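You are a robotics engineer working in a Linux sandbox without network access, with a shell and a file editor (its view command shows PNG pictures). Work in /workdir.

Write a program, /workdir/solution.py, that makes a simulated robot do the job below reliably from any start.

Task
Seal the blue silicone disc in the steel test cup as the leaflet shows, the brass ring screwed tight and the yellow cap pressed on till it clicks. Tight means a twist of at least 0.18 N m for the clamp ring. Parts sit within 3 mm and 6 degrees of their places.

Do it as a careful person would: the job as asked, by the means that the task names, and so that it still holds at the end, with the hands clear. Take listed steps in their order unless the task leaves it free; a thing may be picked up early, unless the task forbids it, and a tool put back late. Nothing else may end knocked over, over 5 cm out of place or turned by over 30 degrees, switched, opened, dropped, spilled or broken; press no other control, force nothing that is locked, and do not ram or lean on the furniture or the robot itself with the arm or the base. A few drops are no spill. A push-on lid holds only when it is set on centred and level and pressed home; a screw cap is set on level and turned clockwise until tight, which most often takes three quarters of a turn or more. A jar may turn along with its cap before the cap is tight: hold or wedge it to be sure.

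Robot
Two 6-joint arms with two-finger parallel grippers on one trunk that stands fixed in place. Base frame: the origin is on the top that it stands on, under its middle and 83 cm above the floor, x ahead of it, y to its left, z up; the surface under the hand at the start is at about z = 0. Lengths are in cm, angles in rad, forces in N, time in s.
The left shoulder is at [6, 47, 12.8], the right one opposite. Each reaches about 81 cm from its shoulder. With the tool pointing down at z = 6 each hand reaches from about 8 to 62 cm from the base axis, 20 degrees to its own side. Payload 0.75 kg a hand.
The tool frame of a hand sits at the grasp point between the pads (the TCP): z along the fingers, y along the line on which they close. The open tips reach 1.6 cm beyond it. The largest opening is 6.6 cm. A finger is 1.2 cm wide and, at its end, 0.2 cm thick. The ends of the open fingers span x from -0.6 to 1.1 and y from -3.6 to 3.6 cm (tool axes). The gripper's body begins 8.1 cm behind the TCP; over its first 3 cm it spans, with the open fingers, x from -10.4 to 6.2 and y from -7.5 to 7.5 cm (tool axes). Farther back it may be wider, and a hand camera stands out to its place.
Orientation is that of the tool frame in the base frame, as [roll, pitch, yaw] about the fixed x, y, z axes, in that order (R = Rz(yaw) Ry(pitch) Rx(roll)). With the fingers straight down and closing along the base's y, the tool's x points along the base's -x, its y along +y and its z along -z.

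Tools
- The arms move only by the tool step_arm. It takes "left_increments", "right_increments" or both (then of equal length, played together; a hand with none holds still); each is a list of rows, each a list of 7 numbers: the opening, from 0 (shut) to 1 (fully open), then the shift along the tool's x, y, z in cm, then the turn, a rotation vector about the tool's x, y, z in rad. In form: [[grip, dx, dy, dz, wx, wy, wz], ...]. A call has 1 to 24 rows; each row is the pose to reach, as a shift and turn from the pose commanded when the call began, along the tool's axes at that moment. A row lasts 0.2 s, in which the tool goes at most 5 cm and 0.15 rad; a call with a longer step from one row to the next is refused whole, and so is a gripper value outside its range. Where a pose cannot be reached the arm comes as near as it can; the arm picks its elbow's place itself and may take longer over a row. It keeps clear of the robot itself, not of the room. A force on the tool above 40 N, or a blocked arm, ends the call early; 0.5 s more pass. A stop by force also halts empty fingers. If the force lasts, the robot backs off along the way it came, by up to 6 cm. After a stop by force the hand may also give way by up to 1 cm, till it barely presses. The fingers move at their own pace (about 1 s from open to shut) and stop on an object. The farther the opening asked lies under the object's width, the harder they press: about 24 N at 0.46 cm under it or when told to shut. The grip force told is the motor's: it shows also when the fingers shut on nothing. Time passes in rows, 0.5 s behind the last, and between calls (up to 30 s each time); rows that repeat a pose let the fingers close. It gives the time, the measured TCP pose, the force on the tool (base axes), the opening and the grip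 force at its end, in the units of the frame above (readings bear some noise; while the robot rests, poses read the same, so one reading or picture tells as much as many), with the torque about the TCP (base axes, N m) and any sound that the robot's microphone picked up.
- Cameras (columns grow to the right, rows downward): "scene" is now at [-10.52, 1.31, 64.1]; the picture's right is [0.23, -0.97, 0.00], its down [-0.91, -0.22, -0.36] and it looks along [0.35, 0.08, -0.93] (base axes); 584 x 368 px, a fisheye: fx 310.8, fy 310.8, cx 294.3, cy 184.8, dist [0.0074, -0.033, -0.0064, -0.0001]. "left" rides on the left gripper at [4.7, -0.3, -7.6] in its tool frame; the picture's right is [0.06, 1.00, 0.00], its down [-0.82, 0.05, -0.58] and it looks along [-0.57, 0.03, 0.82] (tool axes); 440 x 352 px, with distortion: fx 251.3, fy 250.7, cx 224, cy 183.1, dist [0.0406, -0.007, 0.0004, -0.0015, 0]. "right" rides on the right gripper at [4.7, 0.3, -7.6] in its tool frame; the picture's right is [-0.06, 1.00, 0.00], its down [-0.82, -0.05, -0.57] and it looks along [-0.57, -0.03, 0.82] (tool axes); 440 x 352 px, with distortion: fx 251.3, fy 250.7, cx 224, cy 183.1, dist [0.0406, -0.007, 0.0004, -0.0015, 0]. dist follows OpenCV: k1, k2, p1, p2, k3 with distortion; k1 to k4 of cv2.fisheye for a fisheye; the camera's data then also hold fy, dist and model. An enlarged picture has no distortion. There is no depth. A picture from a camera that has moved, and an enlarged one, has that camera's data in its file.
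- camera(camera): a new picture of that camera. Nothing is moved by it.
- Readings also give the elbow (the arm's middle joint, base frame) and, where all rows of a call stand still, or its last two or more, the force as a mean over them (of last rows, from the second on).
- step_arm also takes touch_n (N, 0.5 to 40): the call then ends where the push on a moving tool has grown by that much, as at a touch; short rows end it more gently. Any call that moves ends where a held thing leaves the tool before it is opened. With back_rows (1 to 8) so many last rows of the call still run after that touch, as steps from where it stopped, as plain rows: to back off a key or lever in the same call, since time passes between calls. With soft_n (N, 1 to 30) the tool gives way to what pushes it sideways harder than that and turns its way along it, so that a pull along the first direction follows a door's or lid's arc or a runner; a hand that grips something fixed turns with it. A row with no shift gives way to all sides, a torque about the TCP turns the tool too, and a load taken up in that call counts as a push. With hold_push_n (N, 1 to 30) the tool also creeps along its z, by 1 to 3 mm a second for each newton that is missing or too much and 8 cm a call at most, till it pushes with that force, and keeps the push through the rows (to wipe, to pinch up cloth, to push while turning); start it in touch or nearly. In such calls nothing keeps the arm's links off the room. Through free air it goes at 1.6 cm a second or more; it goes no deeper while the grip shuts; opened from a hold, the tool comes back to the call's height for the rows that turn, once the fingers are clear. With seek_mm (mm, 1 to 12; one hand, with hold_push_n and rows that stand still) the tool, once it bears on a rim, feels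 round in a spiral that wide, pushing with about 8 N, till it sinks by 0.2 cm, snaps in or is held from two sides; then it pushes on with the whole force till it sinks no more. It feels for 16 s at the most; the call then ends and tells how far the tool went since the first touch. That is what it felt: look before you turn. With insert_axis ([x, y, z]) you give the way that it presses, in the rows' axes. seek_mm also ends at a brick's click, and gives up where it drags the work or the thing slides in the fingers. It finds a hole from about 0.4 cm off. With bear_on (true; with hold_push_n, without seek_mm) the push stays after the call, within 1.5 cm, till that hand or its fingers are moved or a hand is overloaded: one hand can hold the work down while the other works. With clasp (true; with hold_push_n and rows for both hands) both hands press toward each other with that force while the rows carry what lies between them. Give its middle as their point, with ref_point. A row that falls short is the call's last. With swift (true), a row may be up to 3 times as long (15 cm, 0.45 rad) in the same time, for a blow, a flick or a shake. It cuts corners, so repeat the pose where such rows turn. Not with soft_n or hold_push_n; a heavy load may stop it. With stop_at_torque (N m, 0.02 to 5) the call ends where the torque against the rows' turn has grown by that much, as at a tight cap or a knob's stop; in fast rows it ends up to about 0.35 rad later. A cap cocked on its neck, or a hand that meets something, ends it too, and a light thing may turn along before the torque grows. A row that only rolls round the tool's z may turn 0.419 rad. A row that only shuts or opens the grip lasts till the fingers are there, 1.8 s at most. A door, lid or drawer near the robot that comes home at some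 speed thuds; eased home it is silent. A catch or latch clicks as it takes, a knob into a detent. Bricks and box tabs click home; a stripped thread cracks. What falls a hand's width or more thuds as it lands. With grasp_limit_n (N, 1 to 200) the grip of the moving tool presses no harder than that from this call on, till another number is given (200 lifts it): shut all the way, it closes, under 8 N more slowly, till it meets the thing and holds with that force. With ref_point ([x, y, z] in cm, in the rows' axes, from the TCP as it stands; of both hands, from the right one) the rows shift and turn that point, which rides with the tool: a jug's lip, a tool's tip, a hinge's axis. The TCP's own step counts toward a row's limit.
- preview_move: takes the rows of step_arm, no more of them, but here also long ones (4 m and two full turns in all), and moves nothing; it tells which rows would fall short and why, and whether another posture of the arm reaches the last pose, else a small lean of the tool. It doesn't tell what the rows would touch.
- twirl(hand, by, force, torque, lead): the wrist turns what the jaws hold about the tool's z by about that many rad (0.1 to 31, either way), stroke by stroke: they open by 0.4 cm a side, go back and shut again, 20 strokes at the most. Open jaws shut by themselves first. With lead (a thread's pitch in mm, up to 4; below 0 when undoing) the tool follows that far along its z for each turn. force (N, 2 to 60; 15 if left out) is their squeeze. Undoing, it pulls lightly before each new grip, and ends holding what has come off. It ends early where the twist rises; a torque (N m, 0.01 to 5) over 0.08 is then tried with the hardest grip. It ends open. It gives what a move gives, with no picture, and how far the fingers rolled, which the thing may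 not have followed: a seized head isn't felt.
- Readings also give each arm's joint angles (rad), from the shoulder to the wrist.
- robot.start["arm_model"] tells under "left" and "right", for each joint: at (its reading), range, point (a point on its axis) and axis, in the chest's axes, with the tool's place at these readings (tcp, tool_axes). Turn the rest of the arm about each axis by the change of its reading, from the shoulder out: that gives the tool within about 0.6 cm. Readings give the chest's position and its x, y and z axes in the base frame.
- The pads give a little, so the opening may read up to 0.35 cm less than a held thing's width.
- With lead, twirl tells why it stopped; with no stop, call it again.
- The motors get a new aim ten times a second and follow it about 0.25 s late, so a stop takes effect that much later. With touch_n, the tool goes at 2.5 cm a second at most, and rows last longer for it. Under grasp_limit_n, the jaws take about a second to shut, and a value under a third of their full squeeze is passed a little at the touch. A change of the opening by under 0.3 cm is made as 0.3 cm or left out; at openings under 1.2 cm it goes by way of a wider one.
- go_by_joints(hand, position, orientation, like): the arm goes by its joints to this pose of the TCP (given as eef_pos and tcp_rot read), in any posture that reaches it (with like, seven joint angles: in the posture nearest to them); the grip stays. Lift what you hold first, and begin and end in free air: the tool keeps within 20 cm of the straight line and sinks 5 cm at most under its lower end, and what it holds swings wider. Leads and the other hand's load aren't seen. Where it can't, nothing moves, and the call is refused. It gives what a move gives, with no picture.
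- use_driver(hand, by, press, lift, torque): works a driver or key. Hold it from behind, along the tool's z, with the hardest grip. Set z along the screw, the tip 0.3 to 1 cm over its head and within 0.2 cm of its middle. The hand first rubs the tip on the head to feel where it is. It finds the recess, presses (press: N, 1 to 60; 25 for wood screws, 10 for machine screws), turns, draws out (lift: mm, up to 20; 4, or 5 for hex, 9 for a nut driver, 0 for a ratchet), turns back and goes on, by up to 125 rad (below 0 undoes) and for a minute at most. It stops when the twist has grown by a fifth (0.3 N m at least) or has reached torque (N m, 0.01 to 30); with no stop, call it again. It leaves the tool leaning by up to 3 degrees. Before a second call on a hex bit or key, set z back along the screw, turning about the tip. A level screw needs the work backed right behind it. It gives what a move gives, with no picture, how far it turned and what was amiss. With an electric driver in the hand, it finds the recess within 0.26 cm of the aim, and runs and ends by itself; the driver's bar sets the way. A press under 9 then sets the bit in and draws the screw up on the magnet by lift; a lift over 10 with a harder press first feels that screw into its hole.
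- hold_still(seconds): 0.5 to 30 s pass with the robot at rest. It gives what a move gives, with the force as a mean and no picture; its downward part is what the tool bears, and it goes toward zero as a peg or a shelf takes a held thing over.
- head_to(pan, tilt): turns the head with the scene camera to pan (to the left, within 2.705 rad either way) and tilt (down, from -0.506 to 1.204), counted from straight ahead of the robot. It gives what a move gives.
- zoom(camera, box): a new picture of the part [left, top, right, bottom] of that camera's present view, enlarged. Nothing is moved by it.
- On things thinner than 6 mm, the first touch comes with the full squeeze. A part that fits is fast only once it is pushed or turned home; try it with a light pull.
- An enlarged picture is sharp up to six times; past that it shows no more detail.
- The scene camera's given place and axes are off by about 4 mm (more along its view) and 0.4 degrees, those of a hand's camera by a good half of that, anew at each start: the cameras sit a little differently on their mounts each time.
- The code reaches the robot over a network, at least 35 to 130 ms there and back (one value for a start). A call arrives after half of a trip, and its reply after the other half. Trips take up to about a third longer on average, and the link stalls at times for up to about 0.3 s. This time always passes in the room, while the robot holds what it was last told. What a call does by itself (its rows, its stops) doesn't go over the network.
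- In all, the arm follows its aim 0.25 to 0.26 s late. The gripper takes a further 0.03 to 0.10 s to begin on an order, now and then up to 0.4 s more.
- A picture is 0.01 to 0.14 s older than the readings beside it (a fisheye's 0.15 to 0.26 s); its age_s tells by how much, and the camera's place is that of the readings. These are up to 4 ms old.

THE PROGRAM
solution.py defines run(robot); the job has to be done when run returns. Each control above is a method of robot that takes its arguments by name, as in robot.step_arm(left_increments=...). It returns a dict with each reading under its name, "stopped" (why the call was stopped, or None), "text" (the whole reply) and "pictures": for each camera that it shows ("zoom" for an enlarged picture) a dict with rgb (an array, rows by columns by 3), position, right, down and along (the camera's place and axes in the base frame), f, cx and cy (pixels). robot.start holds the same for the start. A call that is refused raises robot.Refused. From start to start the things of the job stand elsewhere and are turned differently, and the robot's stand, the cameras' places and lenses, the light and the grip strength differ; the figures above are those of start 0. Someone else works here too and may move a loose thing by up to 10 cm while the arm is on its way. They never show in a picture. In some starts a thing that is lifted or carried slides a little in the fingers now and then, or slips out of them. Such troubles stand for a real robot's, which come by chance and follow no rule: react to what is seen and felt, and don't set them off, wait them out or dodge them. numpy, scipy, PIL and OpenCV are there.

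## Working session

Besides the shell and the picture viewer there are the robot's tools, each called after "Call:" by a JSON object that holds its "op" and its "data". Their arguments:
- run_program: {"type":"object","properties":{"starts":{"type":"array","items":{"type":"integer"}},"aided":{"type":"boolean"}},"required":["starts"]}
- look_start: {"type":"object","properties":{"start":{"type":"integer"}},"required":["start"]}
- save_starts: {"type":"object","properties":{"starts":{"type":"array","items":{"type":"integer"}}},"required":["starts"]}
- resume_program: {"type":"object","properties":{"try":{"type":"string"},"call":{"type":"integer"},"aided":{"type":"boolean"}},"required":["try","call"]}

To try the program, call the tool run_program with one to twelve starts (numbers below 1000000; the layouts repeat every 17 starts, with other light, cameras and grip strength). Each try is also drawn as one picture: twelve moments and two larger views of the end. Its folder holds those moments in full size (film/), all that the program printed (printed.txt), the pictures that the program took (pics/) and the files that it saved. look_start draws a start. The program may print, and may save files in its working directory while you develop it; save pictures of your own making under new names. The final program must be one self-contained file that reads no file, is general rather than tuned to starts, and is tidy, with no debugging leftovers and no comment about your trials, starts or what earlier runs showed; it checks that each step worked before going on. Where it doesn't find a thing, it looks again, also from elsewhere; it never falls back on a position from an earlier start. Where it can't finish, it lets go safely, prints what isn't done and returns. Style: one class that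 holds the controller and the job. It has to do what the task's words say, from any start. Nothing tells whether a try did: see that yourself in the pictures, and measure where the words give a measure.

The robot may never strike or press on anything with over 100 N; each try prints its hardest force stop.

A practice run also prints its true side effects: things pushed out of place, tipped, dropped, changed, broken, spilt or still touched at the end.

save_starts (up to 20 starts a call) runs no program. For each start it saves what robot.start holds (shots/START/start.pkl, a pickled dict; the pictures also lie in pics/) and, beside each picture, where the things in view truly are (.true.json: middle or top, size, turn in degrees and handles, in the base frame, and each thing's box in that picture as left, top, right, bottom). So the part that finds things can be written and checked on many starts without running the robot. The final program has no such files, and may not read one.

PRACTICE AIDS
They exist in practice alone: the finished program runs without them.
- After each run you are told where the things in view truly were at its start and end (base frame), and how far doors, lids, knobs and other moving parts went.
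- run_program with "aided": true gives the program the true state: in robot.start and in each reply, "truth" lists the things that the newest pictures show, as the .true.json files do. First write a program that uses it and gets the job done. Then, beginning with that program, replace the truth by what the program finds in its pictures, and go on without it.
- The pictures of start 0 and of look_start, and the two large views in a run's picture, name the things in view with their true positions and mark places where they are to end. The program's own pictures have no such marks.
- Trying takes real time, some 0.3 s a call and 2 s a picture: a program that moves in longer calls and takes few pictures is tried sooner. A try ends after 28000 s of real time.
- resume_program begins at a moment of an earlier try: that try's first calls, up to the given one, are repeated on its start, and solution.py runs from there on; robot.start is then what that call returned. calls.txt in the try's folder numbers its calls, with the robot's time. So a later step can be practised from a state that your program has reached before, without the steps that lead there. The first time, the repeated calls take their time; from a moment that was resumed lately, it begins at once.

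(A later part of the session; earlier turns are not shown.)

```bash
cd /workdir; sed -n 1,420p solution.py
```

```text
from types import SimpleNamespace

import cv2
import numpy as np
from scipy.optimize import least_squares
from scipy.spatial.transform import Rotation

HANDS = {"left": 1.0, "right": -1.0}
JOINTS = [0, 1, 3, 4, 5, 6]
UP = np.array([0.0, 0.0, 1.0])
DOWN = np.diag([-1.0, 1.0, -1.0])
FRICTION = np.array([6.0, 16.0, 14.0, 5.0, 5.0, 5.5]) * 1e-3
STIFFNESS = 17000.0
STROKE = 6.6
SHOULDER = (6.0, 47.0)
TRUNK_ROOM = 16.5
CARRY_HEIGHT = 3.4
TIGHT = 0.18
TIP = np.array([0.6, 0.0, 1.6])
# A finger's outline in the tool frame, y counted from half the opening.
FINGER = np.array([[1.41, 0.86, 0.0], [1.11, 0.14, 1.6], [1.11, -0.02, 1.6], [0.12, -0.03, 1.57], [-0.63, 0.18, -0.5]])

# The circular edges of each part: radius, height from the part's top, and the side that they are on:
# outer (1) or inner (-1), doubled for an edge that shows only where it is the part's outline.
EDGES = {
    "cup": [(2.36, 0, 1), (2.26, 0, -1), (2.145, -0.155, -1), (2.6, -1.39, 1), (2.7, -1.51, 1)],
    "capsule": [(1.22, 0, 1), (1.35, 0, 1), (1.5, -0.18, 1), (1.5, -1.9, 1)],
    "gasket": [(2.1, 0, 2), (1.59, 0, -2), (2.1, -0.2, 1)],
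    "disc": [(2.1, 0, 1)],
    "slip ring": [(2.1, -0.07, 1), (1.585, -0.07, -1), (2.1, -0.63, 1)],
    "clamp ring": [(1.63, 0, -1), (1.85, 0, 1), (1.945, -0.146, 1), (1.945, -0.8, 1), (2.8, -0.8, 1)],
    "cap": [(2.2, 0, 1), (2.3, -0.13, 1), (2.3, -1.19, 1)],
}
# The cup's edges that show whatever is in it; with those of the slip ring, which has some play there.
OUTSIDE = EDGES["cup"][:1] + EDGES["cup"][3:]
FILLED = OUTSIDE + [(2.1, 0.08, 1), (1.585, 0.08, -1)]
# A gasket that lies in the cup shows only its hole.
HOLE = [(1.59, 0, -2), (1.59, -0.2, -1)]
# Width and height, the height of its top as it lies ready, how far under its top it is taken and how hard (N).
PARTS = {name: SimpleNamespace(width=w, height=h, lies=z, depth=d, force=f) for name, (w, h, z, d, f) in {
    "cup": (5.4, 4.4, 4.4, 2.4, 20.0),
    "capsule": (3.0, 2.0, 2.8, 1.1, 6.0),
    "gasket": (4.2, 0.2, 1.8, 0.42, 1.0),
    "disc": (4.2, 0.2, 1.8, 0.22, 3.0),
    "slip ring": (4.2, 0.7, 2.3, 0.6, 3.0),
    "clamp ring": (5.6, 2.3, 2.7, 1.8, 20.0),
    "cap": (4.6, 1.2, 1.6, 0.9, 8.0),
}.items()}
# The leaflet's steps, and the height of each part's top over the cup's rim once it is fitted.
ORDER = ("capsule", "gasket", "disc", "gasket", "slip ring", "clamp ring", "cap")
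FITTED = (-1.55, -0.9, -0.7, -0.5, 0.15, 1.4, 1.8)
CELLS = [(x, y) for x in range(0, 51, 5) for y in range(-40, 41, 5)]


def turn(vector):
    return cv2.Rodrigues(np.array(vector, float))[0]


def turn_of(matrix):
    return Rotation.from_matrix(matrix).as_rotvec()


def unit(vector):
    return vector / np.linalg.norm(vector, axis=-1, keepdims=True)


def tilt_to(normal):
    """The shortest turn that takes the vertical to this direction."""
    return turn(np.array([-normal[1], normal[0], 0.0]) / np.sinc(np.arccos(min(normal[2], 1.0)) / np.pi))


def circle(radius, height=0.0, count=48):
    angle = np.linspace(0, 2 * np.pi, count, endpoint=False)
    return np.c_[radius * np.cos(angle), radius * np.sin(angle), np.full(count, height)]


def project(view, points):
    local = (points - view.place) @ view.axes.T
    return view.middle + view.f * local[..., :2] / local[..., 2:]


def sample(image, pixels):
    pixels = np.asarray(pixels, np.float32)
    flat = pixels.reshape(-1, pixels.shape[-2], 2)
    values = cv2.remap(image, flat[..., 0], flat[..., 1], cv2.INTER_LINEAR, borderMode=cv2.BORDER_REPLICATE)
    return values.reshape(pixels.shape[:-1] + image.shape[2:])


class Job:
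    def __init__(self, robot):
        self.robot = robot
        self.state = robot.start
        self.model = robot.start["arm_model"]
        self.chest = np.array(robot.start["chest position"], float)
        self.grip = {h: 1.0 for h in HANDS}
        self.aim = {h: self.pose(h) for h in HANDS}
        # per joint: the middle and the half width of its dead band, and their covariance
        self.band = {h: np.stack([np.zeros(6), FRICTION], 1) for h in HANDS}
        self.band_cov = {h: np.array([np.diag([1e-4, (w / 3) ** 2]) for w in FRICTION]) for h in HANDS}
        # the turn from the tool's axes as read to its true axes
        self.lean = {h: np.eye(3) for h in HANDS}
        self.mount = {h: self.camera_mount(h) for h in HANDS}
        self.hand = "left"
        self.held = None
        self.heard = ""
        # scene pictures, and the places in them that are known to hold nothing any more
        self.tiles, self.spent = [], []
        # places that parts were carried over, and those where the part at hand was sought in vain
        self.trail, self.misled = [], []
        # lines of closing on the part at hand along which a finger met something
        self.barred = []
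        # the cup's place in the scene; the top of what the next part goes on, as the working hand sees it
        self.cup = self.seat = None
        # how far each hand's readings lie from the scene's
        self.offset = {h: np.zeros(3) for h in HANDS}
        self.stack = []
        self.lifted, self.tries = False, [12] * len(ORDER)
        self.reach = 55.8

    # ------------------------------------------------------------ kinematics

    def call(self, name, **arguments):
        reply = getattr(self.robot, name)(**arguments)
        if "left_eef_pos" in reply:
            self.state = reply
        self.heard += str(reply.get("heard") or "")
        return reply

    def pose(self, hand):
        """The tool's place and axes as the motors tell them."""
        return (np.array(self.state[hand + "_eef_pos"], float),
                Rotation.from_euler("xyz", self.state[hand + "_tcp_rot"]).as_matrix())

    def forward(self, hand, q):
        """Tool place, tool axes and Jacobian at these joint angles."""
        model = self.model[hand]
        rot, shift, axes, points = np.eye(3), self.chest.copy(), [], []
        for angle, j in zip(q, JOINTS):
            axis, point = unit(np.array(model["axis"][j])), np.array(model["point"][j])
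            axes.append(rot @ axis)
            points.append(rot @ point + shift)
            step = cv2.Rodrigues(axis * (angle - model["at"][j]))[0]
            shift, rot = rot @ (point - step @ point) + shift, rot @ step
        place = rot @ model["tcp"] + shift
        jacobian = np.vstack([np.cross(axes, place - np.array(points)).T, np.array(axes).T])
        return place, rot @ np.array(model["tool_axes"]).T, jacobian

    def inverse(self, hand, place, rot, q):
        """Joint angles near q for a tool pose, or None where it is out of reach."""
        limits = np.array(self.model[hand]["range"])[JOINTS]
        q = np.array(q, float)
        for _ in range(40):
            at, axes, jacobian = self.forward(hand, q)
            change = np.linalg.lstsq(jacobian, np.r_[place - at, turn_of(rot @ axes.T)], rcond=None)[0]
            size = np.abs(change).max()
            if size < 1e-5:
                return q
            q = np.clip(q + change * min(1.0, 0.3 / size), limits[:, 0], limits[:, 1])
        return None

    def joints(self, hand):
        """Joint angles, refined by the tool's pose since both readings are rounded."""
        q = np.array(self.state[hand + "_joint angles"])[JOINTS]
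        place, rot = self.pose(hand)
        at, axes, jacobian = self.forward(hand, q)
        weight = np.array([200.0] * 3 + [1500.0] * 3)
        miss = np.r_[place - at, turn_of(rot @ axes.T)] * weight
        system = np.vstack([jacobian * weight[:, None], 1500.0 * np.eye(6)])
        return q + np.linalg.lstsq(system, np.r_[miss, np.zeros(6)], rcond=None)[0]

    # ---------------------------------------------------------------- motion

    def send(self, hand, poses, grips=None, **options):
        """Command a list of tool poses, one to a row."""
        grips = [self.grip[hand]] * len(poses) if grips is None else grips
        for first in range(0, len(poses), 24):
            place, rot = self.aim[hand]
            part = list(zip(poses[first:first + 24], grips[first:first + 24]))
            rows = [[float(v) for v in (grip, *(rot.T @ (p - place)), *turn_of(rot.T @ r))]
                    for (p, r), grip in part]
            reply = self.call("step_arm", **{hand + "_increments": rows}, **options)
            self.aim[hand], self.grip[hand] = part[-1]
            if reply["stopped"]:
                self.aim[hand] = self.pose(hand)
                self.band_cov[hand][:, 0, 0] += 2e-4
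                break
        return reply

    def path(self, hand, place, rot, pace):
        """Joint angles along the straight way to a pose, easing in and out."""
        q = self.joints(hand)
        start, axes = self.forward(hand, q)[:2]
        swing = turn_of(rot @ axes.T)
        count = int(np.ceil(1.5 * max(np.linalg.norm(place - start) / pace, np.linalg.norm(swing) / 0.12, 0.1)))
        angles = [q]
        for share in np.arange(1, count + 1) / count:
            share = share * share * (3 - 2 * share)
            q = self.inverse(hand, start + share * (place - start), turn(share * swing) @ axes, q)
            if q is None:
                return None
            angles.append(q)
        return np.array(angles)

    def follow(self, hand, angles, least=6e-4, **options):
        """Drive the joints along a path, leading each by its dead band, then relax them."""
        middle, width = self.band[hand].T
        idle = self.inverse(hand, *self.aim[hand], angles[0])
        idle = angles[0] - middle if idle is None else idle
        sense, aims = np.zeros(6), []
        reached = angles[0].copy()
        for q in angles[1:]:
            moving = np.abs(q - reached) > least
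            sense = np.where(moving, np.sign(q - reached), sense)
            reached = np.where(moving, q, reached)
            aims.append(np.where(sense, q - middle + sense * width, idle))
        rest = np.where(sense, angles[-1] - middle, idle)
        poses = [self.forward(hand, q)[:2] for q in aims + [aims[-1]] * 2 + [rest]]
        reply = self.send(hand, self.thin(self.aim[hand], poses), **options)
        if not reply["stopped"]:
            self.learn(hand, self.joints(hand) - aims[-1], sense, np.abs(angles[-1] - angles[0]).max())
        return reply

    @staticmethod
    def thin(start, poses):
        """Split steps that are too long for one row."""
        result = []
        for place, rot in poses:
            swing = turn_of(rot @ start[1].T)
            count = int(max(np.linalg.norm(place - start[0]) / 4.8, np.linalg.norm(swing) / 0.145)) + 1
            result += [(start[0] + (place - start[0]) * k / count, turn(swing * k / count) @ start[1])
                       for k in range(1, count + 1)]
            start = place, rot
        return result

    def learn(self, hand, lag, sense, travel):
        """Kalman update of each joint's dead band from how far it trailed its command."""
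        for j in range(6):
            cov = self.band_cov[hand][j]
            cov += np.diag([(0.02 * travel) ** 2 + 3e-7, (0.005 * travel) ** 2 + 1e-7])
            if sense[j]:
                row = np.array([1.0, -sense[j]])
                gain = cov @ row / (row @ cov @ row + 2e-6)
                self.band[hand][j] += gain * (lag[j] - row @ self.band[hand][j])
                cov -= np.outer(gain, row @ cov)
        self.band[hand][:, 0] = np.clip(self.band[hand][:, 0], -0.04, 0.04)
        self.band[hand][:, 1] = np.clip(self.band[hand][:, 1], 0.3 * FRICTION, 2.5 * FRICTION)

    def move(self, hand, place, rot, pace=3.0, **options):
        angles = self.path(hand, np.asarray(place, float), rot, pace)
        if angles is None and abs(self.joints(hand)[5]) > 1.0:
            self.roll(hand, -0.5 * np.sign(self.joints(hand)[5]))
            angles = self.path(hand, np.asarray(place, float), rot, pace)
        if angles is None:
            self.reach -= 1.5
            self.cup = self.seat = None
            raise RuntimeError(f"the {hand} hand can't reach {np.round(place)}")
        stopped = self.follow(hand, angles, **options)["stopped"]
        if stopped:
            raise RuntimeError(stopped)

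    def nudge(self, hand, shift, wrist=False):
        """A small shift of the fingertips by the first three joints, or a finer, level one by the wrist."""
        q = self.joints(hand)
        _, rot, jacobian = self.forward(hand, q)
        rates = jacobian[:3] + np.cross(jacobian[3:].T, rot @ TIP).T
        change = np.zeros(6)
        if wrist:
            change[3:5] = np.linalg.solve(rates[:2, 3:5], shift[:2])
        else:
            change[:3] = np.linalg.solve(rates[:, :3], shift)
        return self.follow(hand, np.array([q, q + change]), least=1e-3)

    def roll(self, hand, angle, step=0.4, **options):
        """Turn the last joint alone, to this angle."""
        place, rot = self.aim[hand]
        swing = angle - self.inverse(hand, place, rot, self.joints(hand))[5]
        count = int(abs(swing) / step) + 1
        return self.send(hand, [(place, rot @ turn(UP * swing * k / count)) for k in range(1, count + 1)], **options)

    def press(self, hand, force, rows=4, **options):
        """Bear straight down with about this force, by loading the joints from where they stand."""
        q = self.joints(hand)
        start = self.inverse(hand, *self.aim[hand], q)
        goal = q - self.band[hand][:, 0]
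        goal[:3] -= self.forward(hand, q)[2][2, :3] * force / STIFFNESS
        poses = [self.forward(hand, start + (goal - start) * k / rows)[:2] for k in range(1, rows + 1)]
        return self.send(hand, self.thin(self.aim[hand], poses), **options)

    # ---------------------------------------------------------------- vision

    def camera_mount(self, hand):
        """A hand camera in its tool's frame, with the part of its view that shows the work."""
        picture = self.robot.start["pictures"][hand]
        place, rot = self.pose(hand)
        mount = SimpleNamespace(place=rot.T @ (np.array(picture["position"]) - place), f=picture["f"],
                                axes=np.array([picture[k] for k in ("right", "down", "along")]) @ rot,
                                middle=np.array([picture["cx"], picture["cy"]]), quality=0.0)
        half = picture["f"] * np.array([0.45, 0.36])
        middle = project(mount, TIP + [0.0, 0.0, 2.0])
        mount.box = [int(round(v)) for v in (*(middle - half), *(middle + half))]
        return mount

    @staticmethod
    def prepare(picture):
        """A picture with its camera and its field of edge directions (as doubled angles)."""
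        rgb = cv2.GaussianBlur(np.asarray(picture["rgb"], np.float32), (0, 0), 0.7)
        tone = np.sqrt(rgb + 8.0)
        soft = cv2.GaussianBlur(tone, (0, 0), 0.7)
        gx, gy = cv2.Sobel(soft, -1, 1, 0, scale=0.125), cv2.Sobel(soft, -1, 0, 1, scale=0.125)
        power = (gx * gx + gy * gy).sum(2)
        floor = 12.0 * np.median(power) + 0.002
        field = np.dstack([(gx * gx - gy * gy).sum(2), (2 * gx * gy).sum(2)]) / (power + floor)[..., None]
        return SimpleNamespace(rgb=rgb, tone=tone, field=field.astype(np.float32), noise=np.sqrt(floor),
                               free=np.ones(rgb.shape[:2], np.uint8), place=np.array(picture["position"]),
                               axes=np.array([picture[k] for k in ("right", "down", "along")]), f=picture["f"],
                               middle=np.array([picture["cx"], picture["cy"]]))

    @staticmethod
    def rims(edges, view, centre, normal, count=96):
        """Points of a part's edges that face the camera, and their directions, in the part's frame."""
        angle = np.linspace(0, 2 * np.pi, count, endpoint=False)
        radial = np.stack([np.cos(angle), np.sin(angle), 0 * angle], 1)
        eye = (view.place - centre) @ tilt_to(normal)
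        points, along = [], []
        for radius, height, side in edges:
            ring, seen = radius * radial + height * UP, np.ones(count, bool)
            if abs(side) > 1:
                seen = side * (radial @ eye - radius) < 0
            for other, above, other_side in edges:
                if other_side * side > 0 and above > height:
                    cut = ring + (eye - ring) * (above - height) / (eye[2] - height)
                    seen &= side * (np.hypot(cut[:, 0], cut[:, 1]) - other) > 0.02
            points.append(ring[seen])
            along.append(np.cross(UP, radial[seen]))
        return np.vstack(points), np.vstack(along)

    @staticmethod
    def trace(view, points, along):
        """Where edge points fall in a picture, their normals there, and which of them can be seen."""
        pixels = project(view, points)
        way = unit(project(view, points + 0.01 * along) - pixels)
        inside = ((pixels > 3) & (pixels < np.array(view.free.shape[::-1]) - 4)).all(1)
        return pixels, way[:, ::-1] * [1, -1], inside & (sample(view.free, pixels) > 0)

    def match(self, view, points, along, reach):
        """The best shift of these edges across the view, within reach (cm), and its score."""
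        pixels, normals, seen = self.trace(view, points, along)
        middle = points.mean(0)
        depth = (middle - view.place) @ view.axes[2]
        span = int(reach * view.f / depth) + 1
        low = np.floor(pixels.min(0)).astype(int) - 1
        spot = np.rint(pixels - low).astype(int)
        template = np.zeros((*(spot.max(0) + 2)[::-1], 2), np.float32)
        doubled = np.stack([normals[:, 0] ** 2 - normals[:, 1] ** 2, 2 * normals[:, 0] * normals[:, 1]], 1)
        np.add.at(template, (spot[:, 1], spot[:, 0]), doubled)
        window = cv2.warpAffine(view.field * view.free[..., None], np.c_[np.eye(2), span - low],
                                tuple(int(n) + 2 * span for n in template.shape[1::-1]))
        _, score, _, best = cv2.minMaxLoc(cv2.matchTemplate(window, template, cv2.TM_CCORR))
        return score / len(points), (np.array(best) - span) * depth / view.f @ view.axes[:2]

    def find_edges(self, view, points, along, width):
        """The strongest edge within some pixels of each point: its place, normal and whether there is one."""
        pixels, normals, seen = self.trace(view, points, along)
        steps = np.arange(-width - 1, width + 1.01, 0.5)
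        across = pixels[:, None] + steps[:, None] * normals[:, None]
        side = (normals[:, ::-1] * [1.5, -1.5])[:, None]
        profile = sum(sample(view.tone, across + k * side) for k in (-1, 0, 1)) / 3
        slope = np.linalg.norm(profile[:, 2:] - profile[:, :-2], axis=2)
        peak = slope[:, 1:-1].argmax(1) + 1
        before, top, after = (slope[np.arange(len(peak)), peak + k] for k in (-1, 0, 1))
        found = seen & (top >= before) & (top >= after) & (top > 0.8 * view.noise)
        offset = steps[1:-1][peak] + 0.25 * (before - after) / (before - 2 * top + after - 1e-9)
        return pixels + offset[:, None] * normals, normals, found, seen

    def refine(self, view, edges, centre, normal, prior, widths=(3.0, 2.0, 1.5)):
        """Fit a part's edges to the picture; prior is a guess and its spreads (cm, cm upward, rad)."""
        guess = np.r_[prior[0], prior[1][:2]]
        weight = 1.0 / np.array(prior[2])[[0, 0, 1, 2, 2]]
        x = np.r_[centre, normal[:2]]

        def split(x):
            return x[:3], np.r_[x[3:], np.sqrt(max(1 - x[3:] @ x[3:], 0.1))]

        for width in widths:
            points, along = self.rims(edges, view, *split(x))
            rot = tilt_to(split(x)[1])
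            spots, normals, found, seen = self.find_edges(view, x[:3] + points @ rot.T, along @ rot.T, width)

            def misses(x):
                pixels = project(view, x[:3] + points[found] @ tilt_to(split(x)[1]).T)
                return ((pixels - spots[found]) * normals[found]).sum(1)

            for _ in range(5):
                miss = misses(x)
                slope = np.stack([misses(x + step) - miss for step in 1e-4 * np.eye(5)], 1) * 1e4
                trust = 0.5 / (1 + (4 * miss / width) ** 2)
                system = slope.T @ (trust[:, None] * slope) + np.diag(weight ** 2)
                x = x - np.linalg.solve(system, slope.T @ (trust * miss) + weight ** 2 * (x - guess))
        centre, normal = split(x)
        good = np.abs(misses(x)) < 0.7
        return SimpleNamespace(centre=centre, normal=normal, quality=good.sum() / max(seen.sum(), 40),
                               seen=seen.mean(), spread=np.sqrt(np.diag(np.linalg.inv(system))))

    def locate(self, view, edges, centre, normal, spreads):
        """Search for a part round a guess of its top's centre and its axis, then fit it."""
        reach, rise, tilt = 2.5 * np.array(spreads)
        sight = unit(centre - view.place)
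        grid = np.arange(-5, 6) * np.clip(tilt / 2.3, 0.05, 0.1)
        trials = []
        for lean in (unit(normal + [a, b, 0]) for a in grid for b in grid if np.hypot(a, b) <= tilt):
            points, along = (v @ tilt_to(lean).T for v in self.rims(edges, view, centre, lean, 64))
            for step in np.arange(-int(rise / 0.25), int(rise / 0.25) + 1) * 0.25:
                start = centre + step * sight
                score, shift = self.match(view, start + points, along, reach)
                trials.append((score, start + shift, lean))
        trials.sort(key=lambda trial: -trial[0])
        starts = [(centre, normal)] + [trial[1:] for trial in trials[:min(3 + len(trials) // 25, 16)]]
        fits = [self.refine(view, edges, *start, (centre, normal, spreads)) for start in starts]
        return max(fits, key=lambda fit: fit.quality - 0.25 * np.linalg.norm(fit.normal - normal))
```

```bash
cd /workdir; sed -n 420,830p solution.py
```

```text
    def tool(self, hand):
        """The tool's place and its true axes, as far as they are known."""
        place, rot = self.pose(hand)
        return place, self.lean[hand] @ rot

    def enlarge(self, camera, box):
        return self.prepare(self.call("zoom", camera=camera, box=[int(v) for v in box])["pictures"]["zoom"])

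    def look(self, hand):
        """An enlarged picture of what lies at and beyond a hand's fingertips."""
        view = self.enlarge(hand, self.mount[hand].box)
        self.anchor(hand, view)
        return view

    def anchor(self, hand, view):
        place, rot = self.tool(hand)
        view.place, view.axes = place + rot @ self.mount[hand].place, self.mount[hand].axes @ rot.T

    def fingers(self, hand, opening):
        """The outlines of both fingers in the base frame."""
        place, rot = self.tool(hand)
        return [place + (FINGER + [0, opening / 2, 0]) * [1, side, 1] @ rot.T for side in (-1, 1)]

    def calibrate(self, hand, view):
        """Correct the camera's place on the hand by where it sees the empty fingers."""
        share = np.linspace(0.1, 0.9, 16)[:, None]
        lines = [(f[k], f[k + 1] - f[k]) for f in self.fingers(hand, STROKE * self.grip[hand]) for k in (0, 2, 3)]
        points = np.vstack([start + share * way for start, way in lines])
        along = np.vstack([unit(way) + 0 * share for _, way in lines])
        sights = np.arange(-0.75, 0.8, 0.15)[:, None] * view.axes[2]
        _, shift = max(((score, sight + shift) for sight in sights
                        for score, shift in [self.match(view, points + sight, along, 0.6)]), key=lambda t: t[0])
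        for width in (3.0, 2.0):
            spots, normals, found, seen = self.find_edges(view, points + shift, along, width)
            fit = least_squares(lambda s: np.r_[((project(view, points + s) - spots) * normals).sum(1)[found], s],
                                shift, loss="cauchy", f_scale=0.5)
            shift = fit.x
        quality = np.sum(np.abs(fit.fun[:-3]) < 0.7) / max(seen.sum(), 50)
        if quality > max(0.7, self.mount[hand].quality):
            self.mount[hand].quality = quality
            self.mount[hand].place = self.mount[hand].place - self.tool(hand)[1].T @ shift
            self.anchor(hand, view)
        return quality, shift

    def hide_fingers(self, hand, view):
        for finger in self.fingers(hand, self.state[hand + "_opening"]):
            pixels = project(view, finger)
            far = [pixels[end] + 9 * (pixels[end] - pixels[start]) for start, end in ((3, 4), (1, 0))]
            outline = np.rint(np.vstack([pixels[1:], far])).astype(np.int32)
            cv2.fillPoly(view.free, [outline], 0)
            cv2.polylines(view.free, [outline], True, 0, 9)

    @staticmethod
    def hide_part(view, name, centre, normal, margin=5):
        rings = [circle(radius, height) for radius, height, _ in EDGES[name]]
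        points = np.vstack(rings + [circle(rings[-1][0, 0], -PARTS[name].height)])
        outline = cv2.convexHull(np.rint(project(view, centre + points @ tilt_to(normal).T)).astype(np.int32))
        cv2.fillPoly(view.free, [outline], 0)
        cv2.polylines(view.free, [outline], True, 0, margin)

    @staticmethod
    def hide_all_but_mouth(view, rim):
        mouth = np.zeros_like(view.free)
        cv2.fillPoly(mouth, [np.rint(project(view, rim + circle(2.07, -0.155))).astype(np.int32)], 1)
        view.free = view.free * mouth

    def level(self, hand, view, fit):
        """Correct the tool's lean by a part that is known to lie level."""
        change = tilt_to(fit.normal).T
        place = self.pose(hand)[0]
        self.lean[hand] = change @ self.lean[hand]
        fit.centre, fit.normal = place + change @ (fit.centre - place), UP
        self.anchor(hand, view)

    @staticmethod
    def colour(view, fit, radius, height=0.0):
        """Red and blue over green, and the brightness, along a circle on a part."""
        pixels = project(view, fit.centre + circle(radius, height) @ tilt_to(fit.normal).T)
        seen = sample(view.free, pixels) > 0
        red, green, blue = np.median(sample(view.rgb, pixels)[seen if seen.any() else ~seen], 0) + 1.0
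        return SimpleNamespace(red=red / green, blue=blue / green, value=max(red, green, blue))

    def looks_like(self, view, name, fit):
        """Whether what was fitted has the colours of this part."""
        band, middle = self.colour(view, fit, 1.85), self.colour(view, fit, 0.7)
        grey = abs(band.red - 1) < 0.2 and abs(band.blue - 1) < 0.2
        if name == "capsule":
            return middle.blue > 0.8 and self.colour(view, fit, 1.42, -0.08).red > 1.1 * middle.red
        if name == "gasket":
            return band.value < np.clip(0.95 * middle.value, 95, 135) and band.blue > 0.7
        if name == "disc":
            return band.red < 0.87 and band.blue > 1.03 and middle.red < 0.87
        if name == "slip ring":
            return grey and band.value > 95 and (middle.value < 0.95 * band.value or middle.red < 0.8)
        if name == "clamp ring":
            flange = self.colour(view, fit, 2.4, -0.8)
            return flange.blue < 0.78 and (middle.blue > 0.75 or middle.value < 0.7 * flange.value)
        if name == "cap":
            return band.blue < 0.68 and middle.blue < 0.68 and middle.value > max(0.7 * band.value, 70)
        return abs(self.colour(view, fit, 2.5, -0.7).blue - 1) < 0.25

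    def scan(self, view, name, edges, height):
        """All places of a scene picture that may hold this part, with their scores."""
        found = []
        brightest = 1.28 * np.percentile(view.rgb.max(2), 10) if name == "gasket" else np.inf
        for x, y in CELLS:
            centre = np.array([x, y, height])
            pixel = project(view, centre)
            if pixel.min() < 0 or (pixel > view.free.shape[::-1]).any():
                continue
            points, along = self.rims(edges, view, centre, UP, 64)
            score, shift = self.match(view, centre + points, along, 2.8)
            ray = centre + shift - view.place
            fit = SimpleNamespace(centre=view.place + ray * (height - view.place[2]) / ray[2], normal=UP)
            if score > 0.1 and self.looks_like(view, name, fit) and self.colour(view, fit, 1.85).value < brightest:
                found.append((score, fit.centre))
        return found

    # ------------------------------------------------------- finding things

    def see(self, name, centre, normal, spreads, edges=None):
        """Look for a part near a place through the working hand's camera."""
        view = self.look(self.hand)
        if self.held is None and self.mount[self.hand].quality < 0.95:
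            self.calibrate(self.hand, view)
        self.hide_fingers(self.hand, view)
        return view, self.identify(view, name, centre, normal, spreads, edges)

    def identify(self, view, name, centre, normal, spreads, edges=None):
        if edges is None:
            edges = self.seat_model()[1] if name == "cup" else EDGES[name]
        fit = self.locate(view, edges, centre, normal, spreads)
        if edges is FILLED:
            fit = self.refine(view, OUTSIDE, fit.centre, fit.normal, (centre, normal, spreads))
        fit.found = fit.quality > 0.45 and self.looks_like(view, name, fit)
        return fit

    def search(self, name, centre, normal, spreads, wider):
        """Look for a part near a pose, and if it doesn't show well there, with a wider axis and spreads."""
        view, fit = self.see(name, centre, normal, spreads)
        if not fit.found or fit.quality < (0.6 if self.held else 0.72):
            fit = max(fit, self.identify(view, name, centre, *wider), key=lambda f: (f.found, f.quality))
        return view, fit

    def see_held(self, spreads=(0.1, 0.1, 0.04)):
        """Measure anew how the part sits in the fingers."""
        place, rot = self.tool(self.hand)
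        normal = rot @ self.held.normal
        view, fit = self.search(self.held.name, place + rot @ self.held.centre, normal, spreads,
                                (normal, (0.3, 0.2, 0.15)))
        centre = rot.T @ (fit.centre - place)
        gone = self.state[self.hand + "_opening"] < 0.5 * self.held.width
        if np.linalg.norm(centre - self.held.centre) > 0.2 and self.state[self.hand + "_finger_force"] < 0.15:
            gone |= self.feel("finger_force") < 0.15
        if gone or not (fit.found or fit.quality > 0.7) or centre[2] > TIP[2] + 0.05:
            name, self.held = self.held.name, None
            raise RuntimeError(f"the {name} is not in the fingers")
        self.held.centre, self.held.normal = centre, rot.T @ fit.normal
        return view, fit

    def seat_model(self):
        """What the next part goes on: its name, the edges that show, and the height of its top."""
        if "clamp ring" in self.stack:
            return "clamp ring", EDGES["clamp ring"], PARTS["cup"].height + FITTED[len(self.stack) - 1]
        return "cup", FILLED if "slip ring" in self.stack else EDGES["cup"], PARTS["cup"].height

    def survey(self, effort):
        """Picture the table with the arms out of the way; with more effort, from other places too."""
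        if self.held and effort:
            self.put_back()
        for hand in HANDS:
            self.park(hand)
        self.call("head_to", pan=(0.0, 0.4, -0.4)[effort % 3], tilt=1.2)
        scene = self.call("camera", camera="scene")["pictures"]["scene"]
        targets = [(20, 16), (20, -17)] + [(8, 0), (34, 0), (28, -28), (28, 28)] * (effort > 0)
        self.tiles, self.spent = [], []
        for x, y in targets:
            ray = np.array([scene[k] for k in ("right", "down", "along")]) @ np.subtract([x, y, 2], scene["position"])
            middle = scene["f"] * np.arctan2(np.hypot(*ray[:2]), ray[2]) * unit(ray[:2]) + [scene["cx"], scene["cy"]]
            half = 0.335 * scene["f"]
            middle = np.clip(middle, half, np.array(scene["rgb"].shape[1::-1]) - half)
            self.tiles.append(self.enlarge("scene", [*(middle - half), *(middle + half)]))
        for hand, side in HANDS.items() if effort > 1 else ():
            self.move(hand, [15, 18 * side, 20], DOWN)
            view = self.enlarge(hand, [0, 0, *self.robot.start["pictures"][hand]["rgb"].shape[1::-1]])
            self.anchor(hand, view)
            self.hide_fingers(hand, view)
            view.place = view.place - self.offset[hand]
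            self.tiles.append(view)
            self.park(hand)

    def find(self, name, edges, heights, sure):
        """The top of a part in the scene, looking again where the pictures at hand don't show it.

        A faint likeness counts only where the part may have fallen.
        """
        def count(centre, places, radius=3.2):
            return sum(np.hypot(*(centre - place)[:2]) < radius for place in places)

        for effort in range(4):
            if effort or not self.tiles:
                self.survey(effort)
            found, clear = [], False
            for score, centre in (c for view in self.tiles for z in heights for c in self.scan(view, name, edges, z)):
                least = sure - 0.04 * effort - 0.25 * bool(count(centre, self.trail, 7.0))
                if score > least and not count(centre, self.spent + [self.cup] * (self.cup is not None)):
                    found.append((score - 0.2 * count(centre, self.misled), centre))
                    clear |= found[-1][0] > least
            if clear or found and effort == 3:
                return max(found, key=lambda candidate: candidate[0])[1]
        raise RuntimeError(f"the {name} is nowhere to be seen")

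    def find_seat(self):
        name, edges, height = self.seat_model()
        if self.cup is None:
            if name == "cup":
                edges = [OUTSIDE[0], OUTSIDE[-1], (2.7, -4.3, 1)]
            self.cup = self.find(name, edges, [height], 0.72 if name == "cup" else 0.55)
        return np.r_[self.cup[:2], height]

    def find_part(self, name):
        """Look for a part where it lies ready, and lower down, where it comes to lie if it falls."""
        part = PARTS[name]
        heights = {part.lies, min(part.lies, part.height + 0.6)}
        return self.find(name, EDGES[name], heights, 0.55 if name == "clamp ring" else 0.77)

    def see_seat(self, guess, spreads, edges=None, least=0.65):
        """Find what the next part goes on; past what the fingers hold, a poor view (least) only confirms it."""
        name = self.seat_model()[0]
        if self.held:
            view, held = self.see_held()
            self.hide_part(view, self.held.name, held.centre, held.normal)
            fit = self.identify(view, name, guess, UP, spreads)
            if fit.seen < 0.15 or fit.quality < 0.65:
                fit.centre = guess
            fit.found = fit.quality > least
        else:
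            view, fit = self.see(name, guess, UP, spreads, edges)
        if not fit.found or fit.normal[2] < np.cos(0.17):
            self.cup = self.seat = None
            raise RuntimeError(f"the {name} is not where it was seen")
        self.seat = fit.centre
        return view, fit

    def free_spot(self, cup):
        """A bare place on the table where both hands can work on the cup."""
        x, y = np.meshgrid(np.arange(8.0, 36.0, 0.2), np.arange(-15.0, 15.0, 0.2), indexing="ij")
        ground = np.dstack([x, y, 0 * x + 0.4])
        busy = np.zeros(x.shape, bool)
        for view in self.tiles[:2]:
            view = SimpleNamespace(**{**vars(view), "free": view.free.copy()})
            self.hide_part(view, "cup", cup, UP, margin=15)
            edges = np.linalg.norm(cv2.blur(view.field, (3, 3)), axis=2) * view.free
            edges[[0, -1]] = edges[:, [0, -1]] = 0
            busy |= sample(edges, project(view, ground)) > 0.6
        room = 0.2 * cv2.distanceTransform(np.uint8(~busy), cv2.DIST_L2, 5)
        stretch = np.hypot(x - SHOULDER[0], np.abs(y) + SHOULDER[1])
        score = np.minimum(room, 4.2) * 3 + np.minimum(room, 7.0) * 0.5 - 0.1 * stretch
        score -= np.maximum(stretch - 53.0, 0) + 2 * np.maximum(TRUNK_ROOM + 1.5 - x, 0)
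        best = np.unravel_index(score.argmax(), score.shape)
        if room[best] < 3.2:
            raise RuntimeError("there is no free place for the cup")
        return np.array([x[best], y[best], cup[2]])

    # ---------------------------------------------------------------- skills

    def tip(self):
        place, rot = self.tool(self.hand)
        return place + rot @ TIP

    def go(self, tip, rot=None, pace=3.0):
        """Take the working hand's fingertips to a place, with the tool's true axes as given."""
        if rot is None:
            rot = self.tool(self.hand)[1]
        self.move(self.hand, tip - rot @ TIP, self.lean[self.hand].T @ rot, pace)

    def rise(self):
        """Go straight up till the fingers and their load clear everything; returns that height."""
        high = self.offset[self.hand][2] + self.seat_model()[2] + 2.0
        if self.held:
            part = PARTS[self.held.name]
            high += max(part.height - part.depth, 0.0)
        if self.tip()[2] < high - 0.6:
            self.go(np.r_[self.tip()[:2], high], pace=1.5)
        return high

    def travel(self, tip, rot=DOWN):
        high = self.rise()
        self.go(np.r_[tip[:2], max(high, tip[2])], rot, pace=2.2 if self.held else 3.5)
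        if tip[2] < high - 0.3:
            self.go(tip, rot, pace=1.5)

    def carry(self, tip, rot):
        """Bring the part over the cup, keeping it low till it is beside it."""
        away = (self.tip() - self.seat)[:2]
        if np.hypot(*away) > 10.0:
            part = PARTS[self.held.name]
            low = self.offset[self.hand][2] + CARRY_HEIGHT + max(part.height - part.depth, 0.0)
            self.go(np.r_[self.tip()[:2], low], pace=1.5)
            self.go(np.r_[self.seat[:2] + 7.5 * unit(away), low], rot, pace=2.5)
        if self.tip()[2] < tip[2] - 0.5:
            self.go(np.r_[self.tip()[:2], tip[2]], pace=1.5)
        self.go(tip, rot, pace=2.2)

    def park(self, hand):
        """Take a hand out of the scene camera's way; one that holds a part stays low."""
        place = np.array([22.0, 35.0 * HANDS[hand], 25.0])
        if hand == self.hand and self.held:
            self.travel(np.r_[self.held.home[0][:2], self.rise()], self.upright())
        elif np.linalg.norm(self.pose(hand)[0] - place) > 3.0:
            if hand == self.hand:
                self.rise()
            self.move(hand, place, DOWN, 4.0)

    def settle(self, tip, sideways, upward, tries=8):
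        """Nudge the fingertips till the readings put them at a place; returns False where they meet a top first."""
        band = self.band[self.hand].copy()
        for _ in range(tries):
            miss = tip - self.tip()
            aside = np.hypot(*miss[:2])
            if aside < sideways and abs(miss[2]) < upward:
                break
            self.nudge(self.hand, miss, wrist=aside < 0.3 and abs(miss[2]) < upward)
            if self.state[self.hand + "_force"][2] > 6.0:
                self.band[self.hand] = band
                self.press(self.hand, 0.0, rows=2)
                return False
        return True

    def jaws(self, opening, force=200.0, rows=1):
        grips = [float(np.clip(opening / STROKE, 0, 1))] * rows
        return self.send(self.hand, [self.aim[self.hand]] * rows, grips, grasp_limit_n=force)[self.hand + "_opening"]

    def feel(self, reading, count=3):
        """The mean of a reading of the working hand while it stands still."""
        return np.mean([self.send(self.hand, [self.aim[self.hand]])[f"{self.hand}_{reading}"]
                        for _ in range(count)], axis=0)

    def use(self, hand):
        """Make this the working hand, with the other one out of its way."""
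        if hand != self.hand:
            self.park(self.hand)
            self.hand, self.seat = hand, None

    def visit_seat(self):
        """Find the cup with the working hand, and level that hand by it if it is empty."""
        guess = self.find_seat()
        centre = guess + self.offset[self.hand]
        if self.held:
            self.travel(centre + [0.5, 2.5 * HANDS[self.hand], 4.5], self.upright())
            self.see_seat(centre, (0.7, 0.3, 0.008))
            return
        self.grip[self.hand] = 1.0
        rot = self.grasp_axes(guess, UP)
        spreads, clear_views = (0.9, 0.5, 0.05), 0
        for above in (4.5, 2.5, 3.0, 2.5):
            self.travel(centre + above * UP, rot)
            view, fit = self.see_seat(centre, spreads)
            self.level(self.hand, view, fit)
            centre = fit.centre
            clear_views = clear_views + 1 if fit.quality > 0.72 else 0
            if clear_views == 2:
                break
            spreads = (0.3, 0.2, 0.015) if clear_views else (0.5, 0.3, 0.05)
        self.seat, self.offset[self.hand] = centre, centre - guess

    def grasp_axes(self, centre, normal):
        """The tool's axes for taking a part: square to it, closing level, clear of the cup and the robot."""
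        shoulder = np.array(SHOULDER) * [1, HANDS[self.hand]] - centre[:2]

        def cost(rot):
            body = centre + np.array([[6.8, 0, 0], [-9.8, 0, 0], [0, 7.5, 0], [0, -7.5, 0]]) @ rot.T
            crowding = np.maximum(6.5 - np.hypot(*body.T[:2]), 0).max()
            width = 3.0 * np.arccos(np.clip(rot[:2, 0] @ unit(shoulder), -1, 1))
            crowding += 2.0 * max(14.5 + width - np.hypot(*shoulder), 0)
            if self.seat is not None and np.hypot(*(self.seat - centre)[:2]) > 3.0:
                fingers = centre + np.outer([-5.0, -3.0, 3.0, 5.0], rot[:, 1])
                crowding += np.maximum(5.5 - np.hypot(*(fingers - self.seat).T[:2]), 0).max()
            crowding += 8.0 * sum(abs(rot[:, 1] @ way) ** 6 for way in self.barred)
            return crowding + 10.0 * abs(rot[2, 1]) + 0.5 * np.arccos(np.clip(rot[1, 1], -1, 1))

        return min((tilt_to(normal) @ turn(np.radians(yaw) * UP) @ DOWN for yaw in range(-90, 91, 10)), key=cost)

    def approach(self, name, guess, hover):
        """Hover over a part till the hand is square to it; returns its fit and the tool's axes for taking it."""
        self.grip[self.hand] = min((PARTS[name].width + 1.2) / STROKE, 1.0)
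        rot = self.grasp_axes(guess, UP)
        (self.travel if hover > 3.0 else self.go)(guess + hover * UP, rot)
        tilt = 0.1 if name in ("clamp ring", "cap") else 0.015
        fit = self.search(name, guess, UP, (0.7, 0.5, tilt), (UP, (1.2, 0.8, 0.18)))[1]
        leaning = tilt > 0.05 or fit.normal[2] < np.cos(0.06)
        for above in (1.6, 0.8, 0.8) if leaning else (0.8, 0.8):
            if not fit.found:
                break
            normal = fit.normal if fit.normal[2] < np.cos(0.06) else UP
            rot = self.grasp_axes(fit.centre, normal)
            self.go(fit.centre + above * normal, rot, pace=1.5)
            spreads = (0.25, 0.15, 0.03 if leaning else 0.015)
            fit = self.search(name, fit.centre, fit.normal, spreads, (UP, (0.4, 0.3, 0.18)))[1]
            if above < 1.0 and fit.normal @ normal > np.cos(0.08):
                break
        if not fit.found:
            raise RuntimeError(f"the {name} is not where it was seen")
        return fit, rot

    def straddle(self, name, fit, rot):
        """Bring the open fingers round a part, by what the hand's camera sees; returns whether they got down."""
        offset = rot[:, 2] * PARTS[name].depth
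        allowed = np.array([0.15, 0.08, 0.08]) * (1.0 if PARTS[name].height < 1.0 else 1.5)
        self.go(fit.centre + offset, rot, pace=0.7)
```

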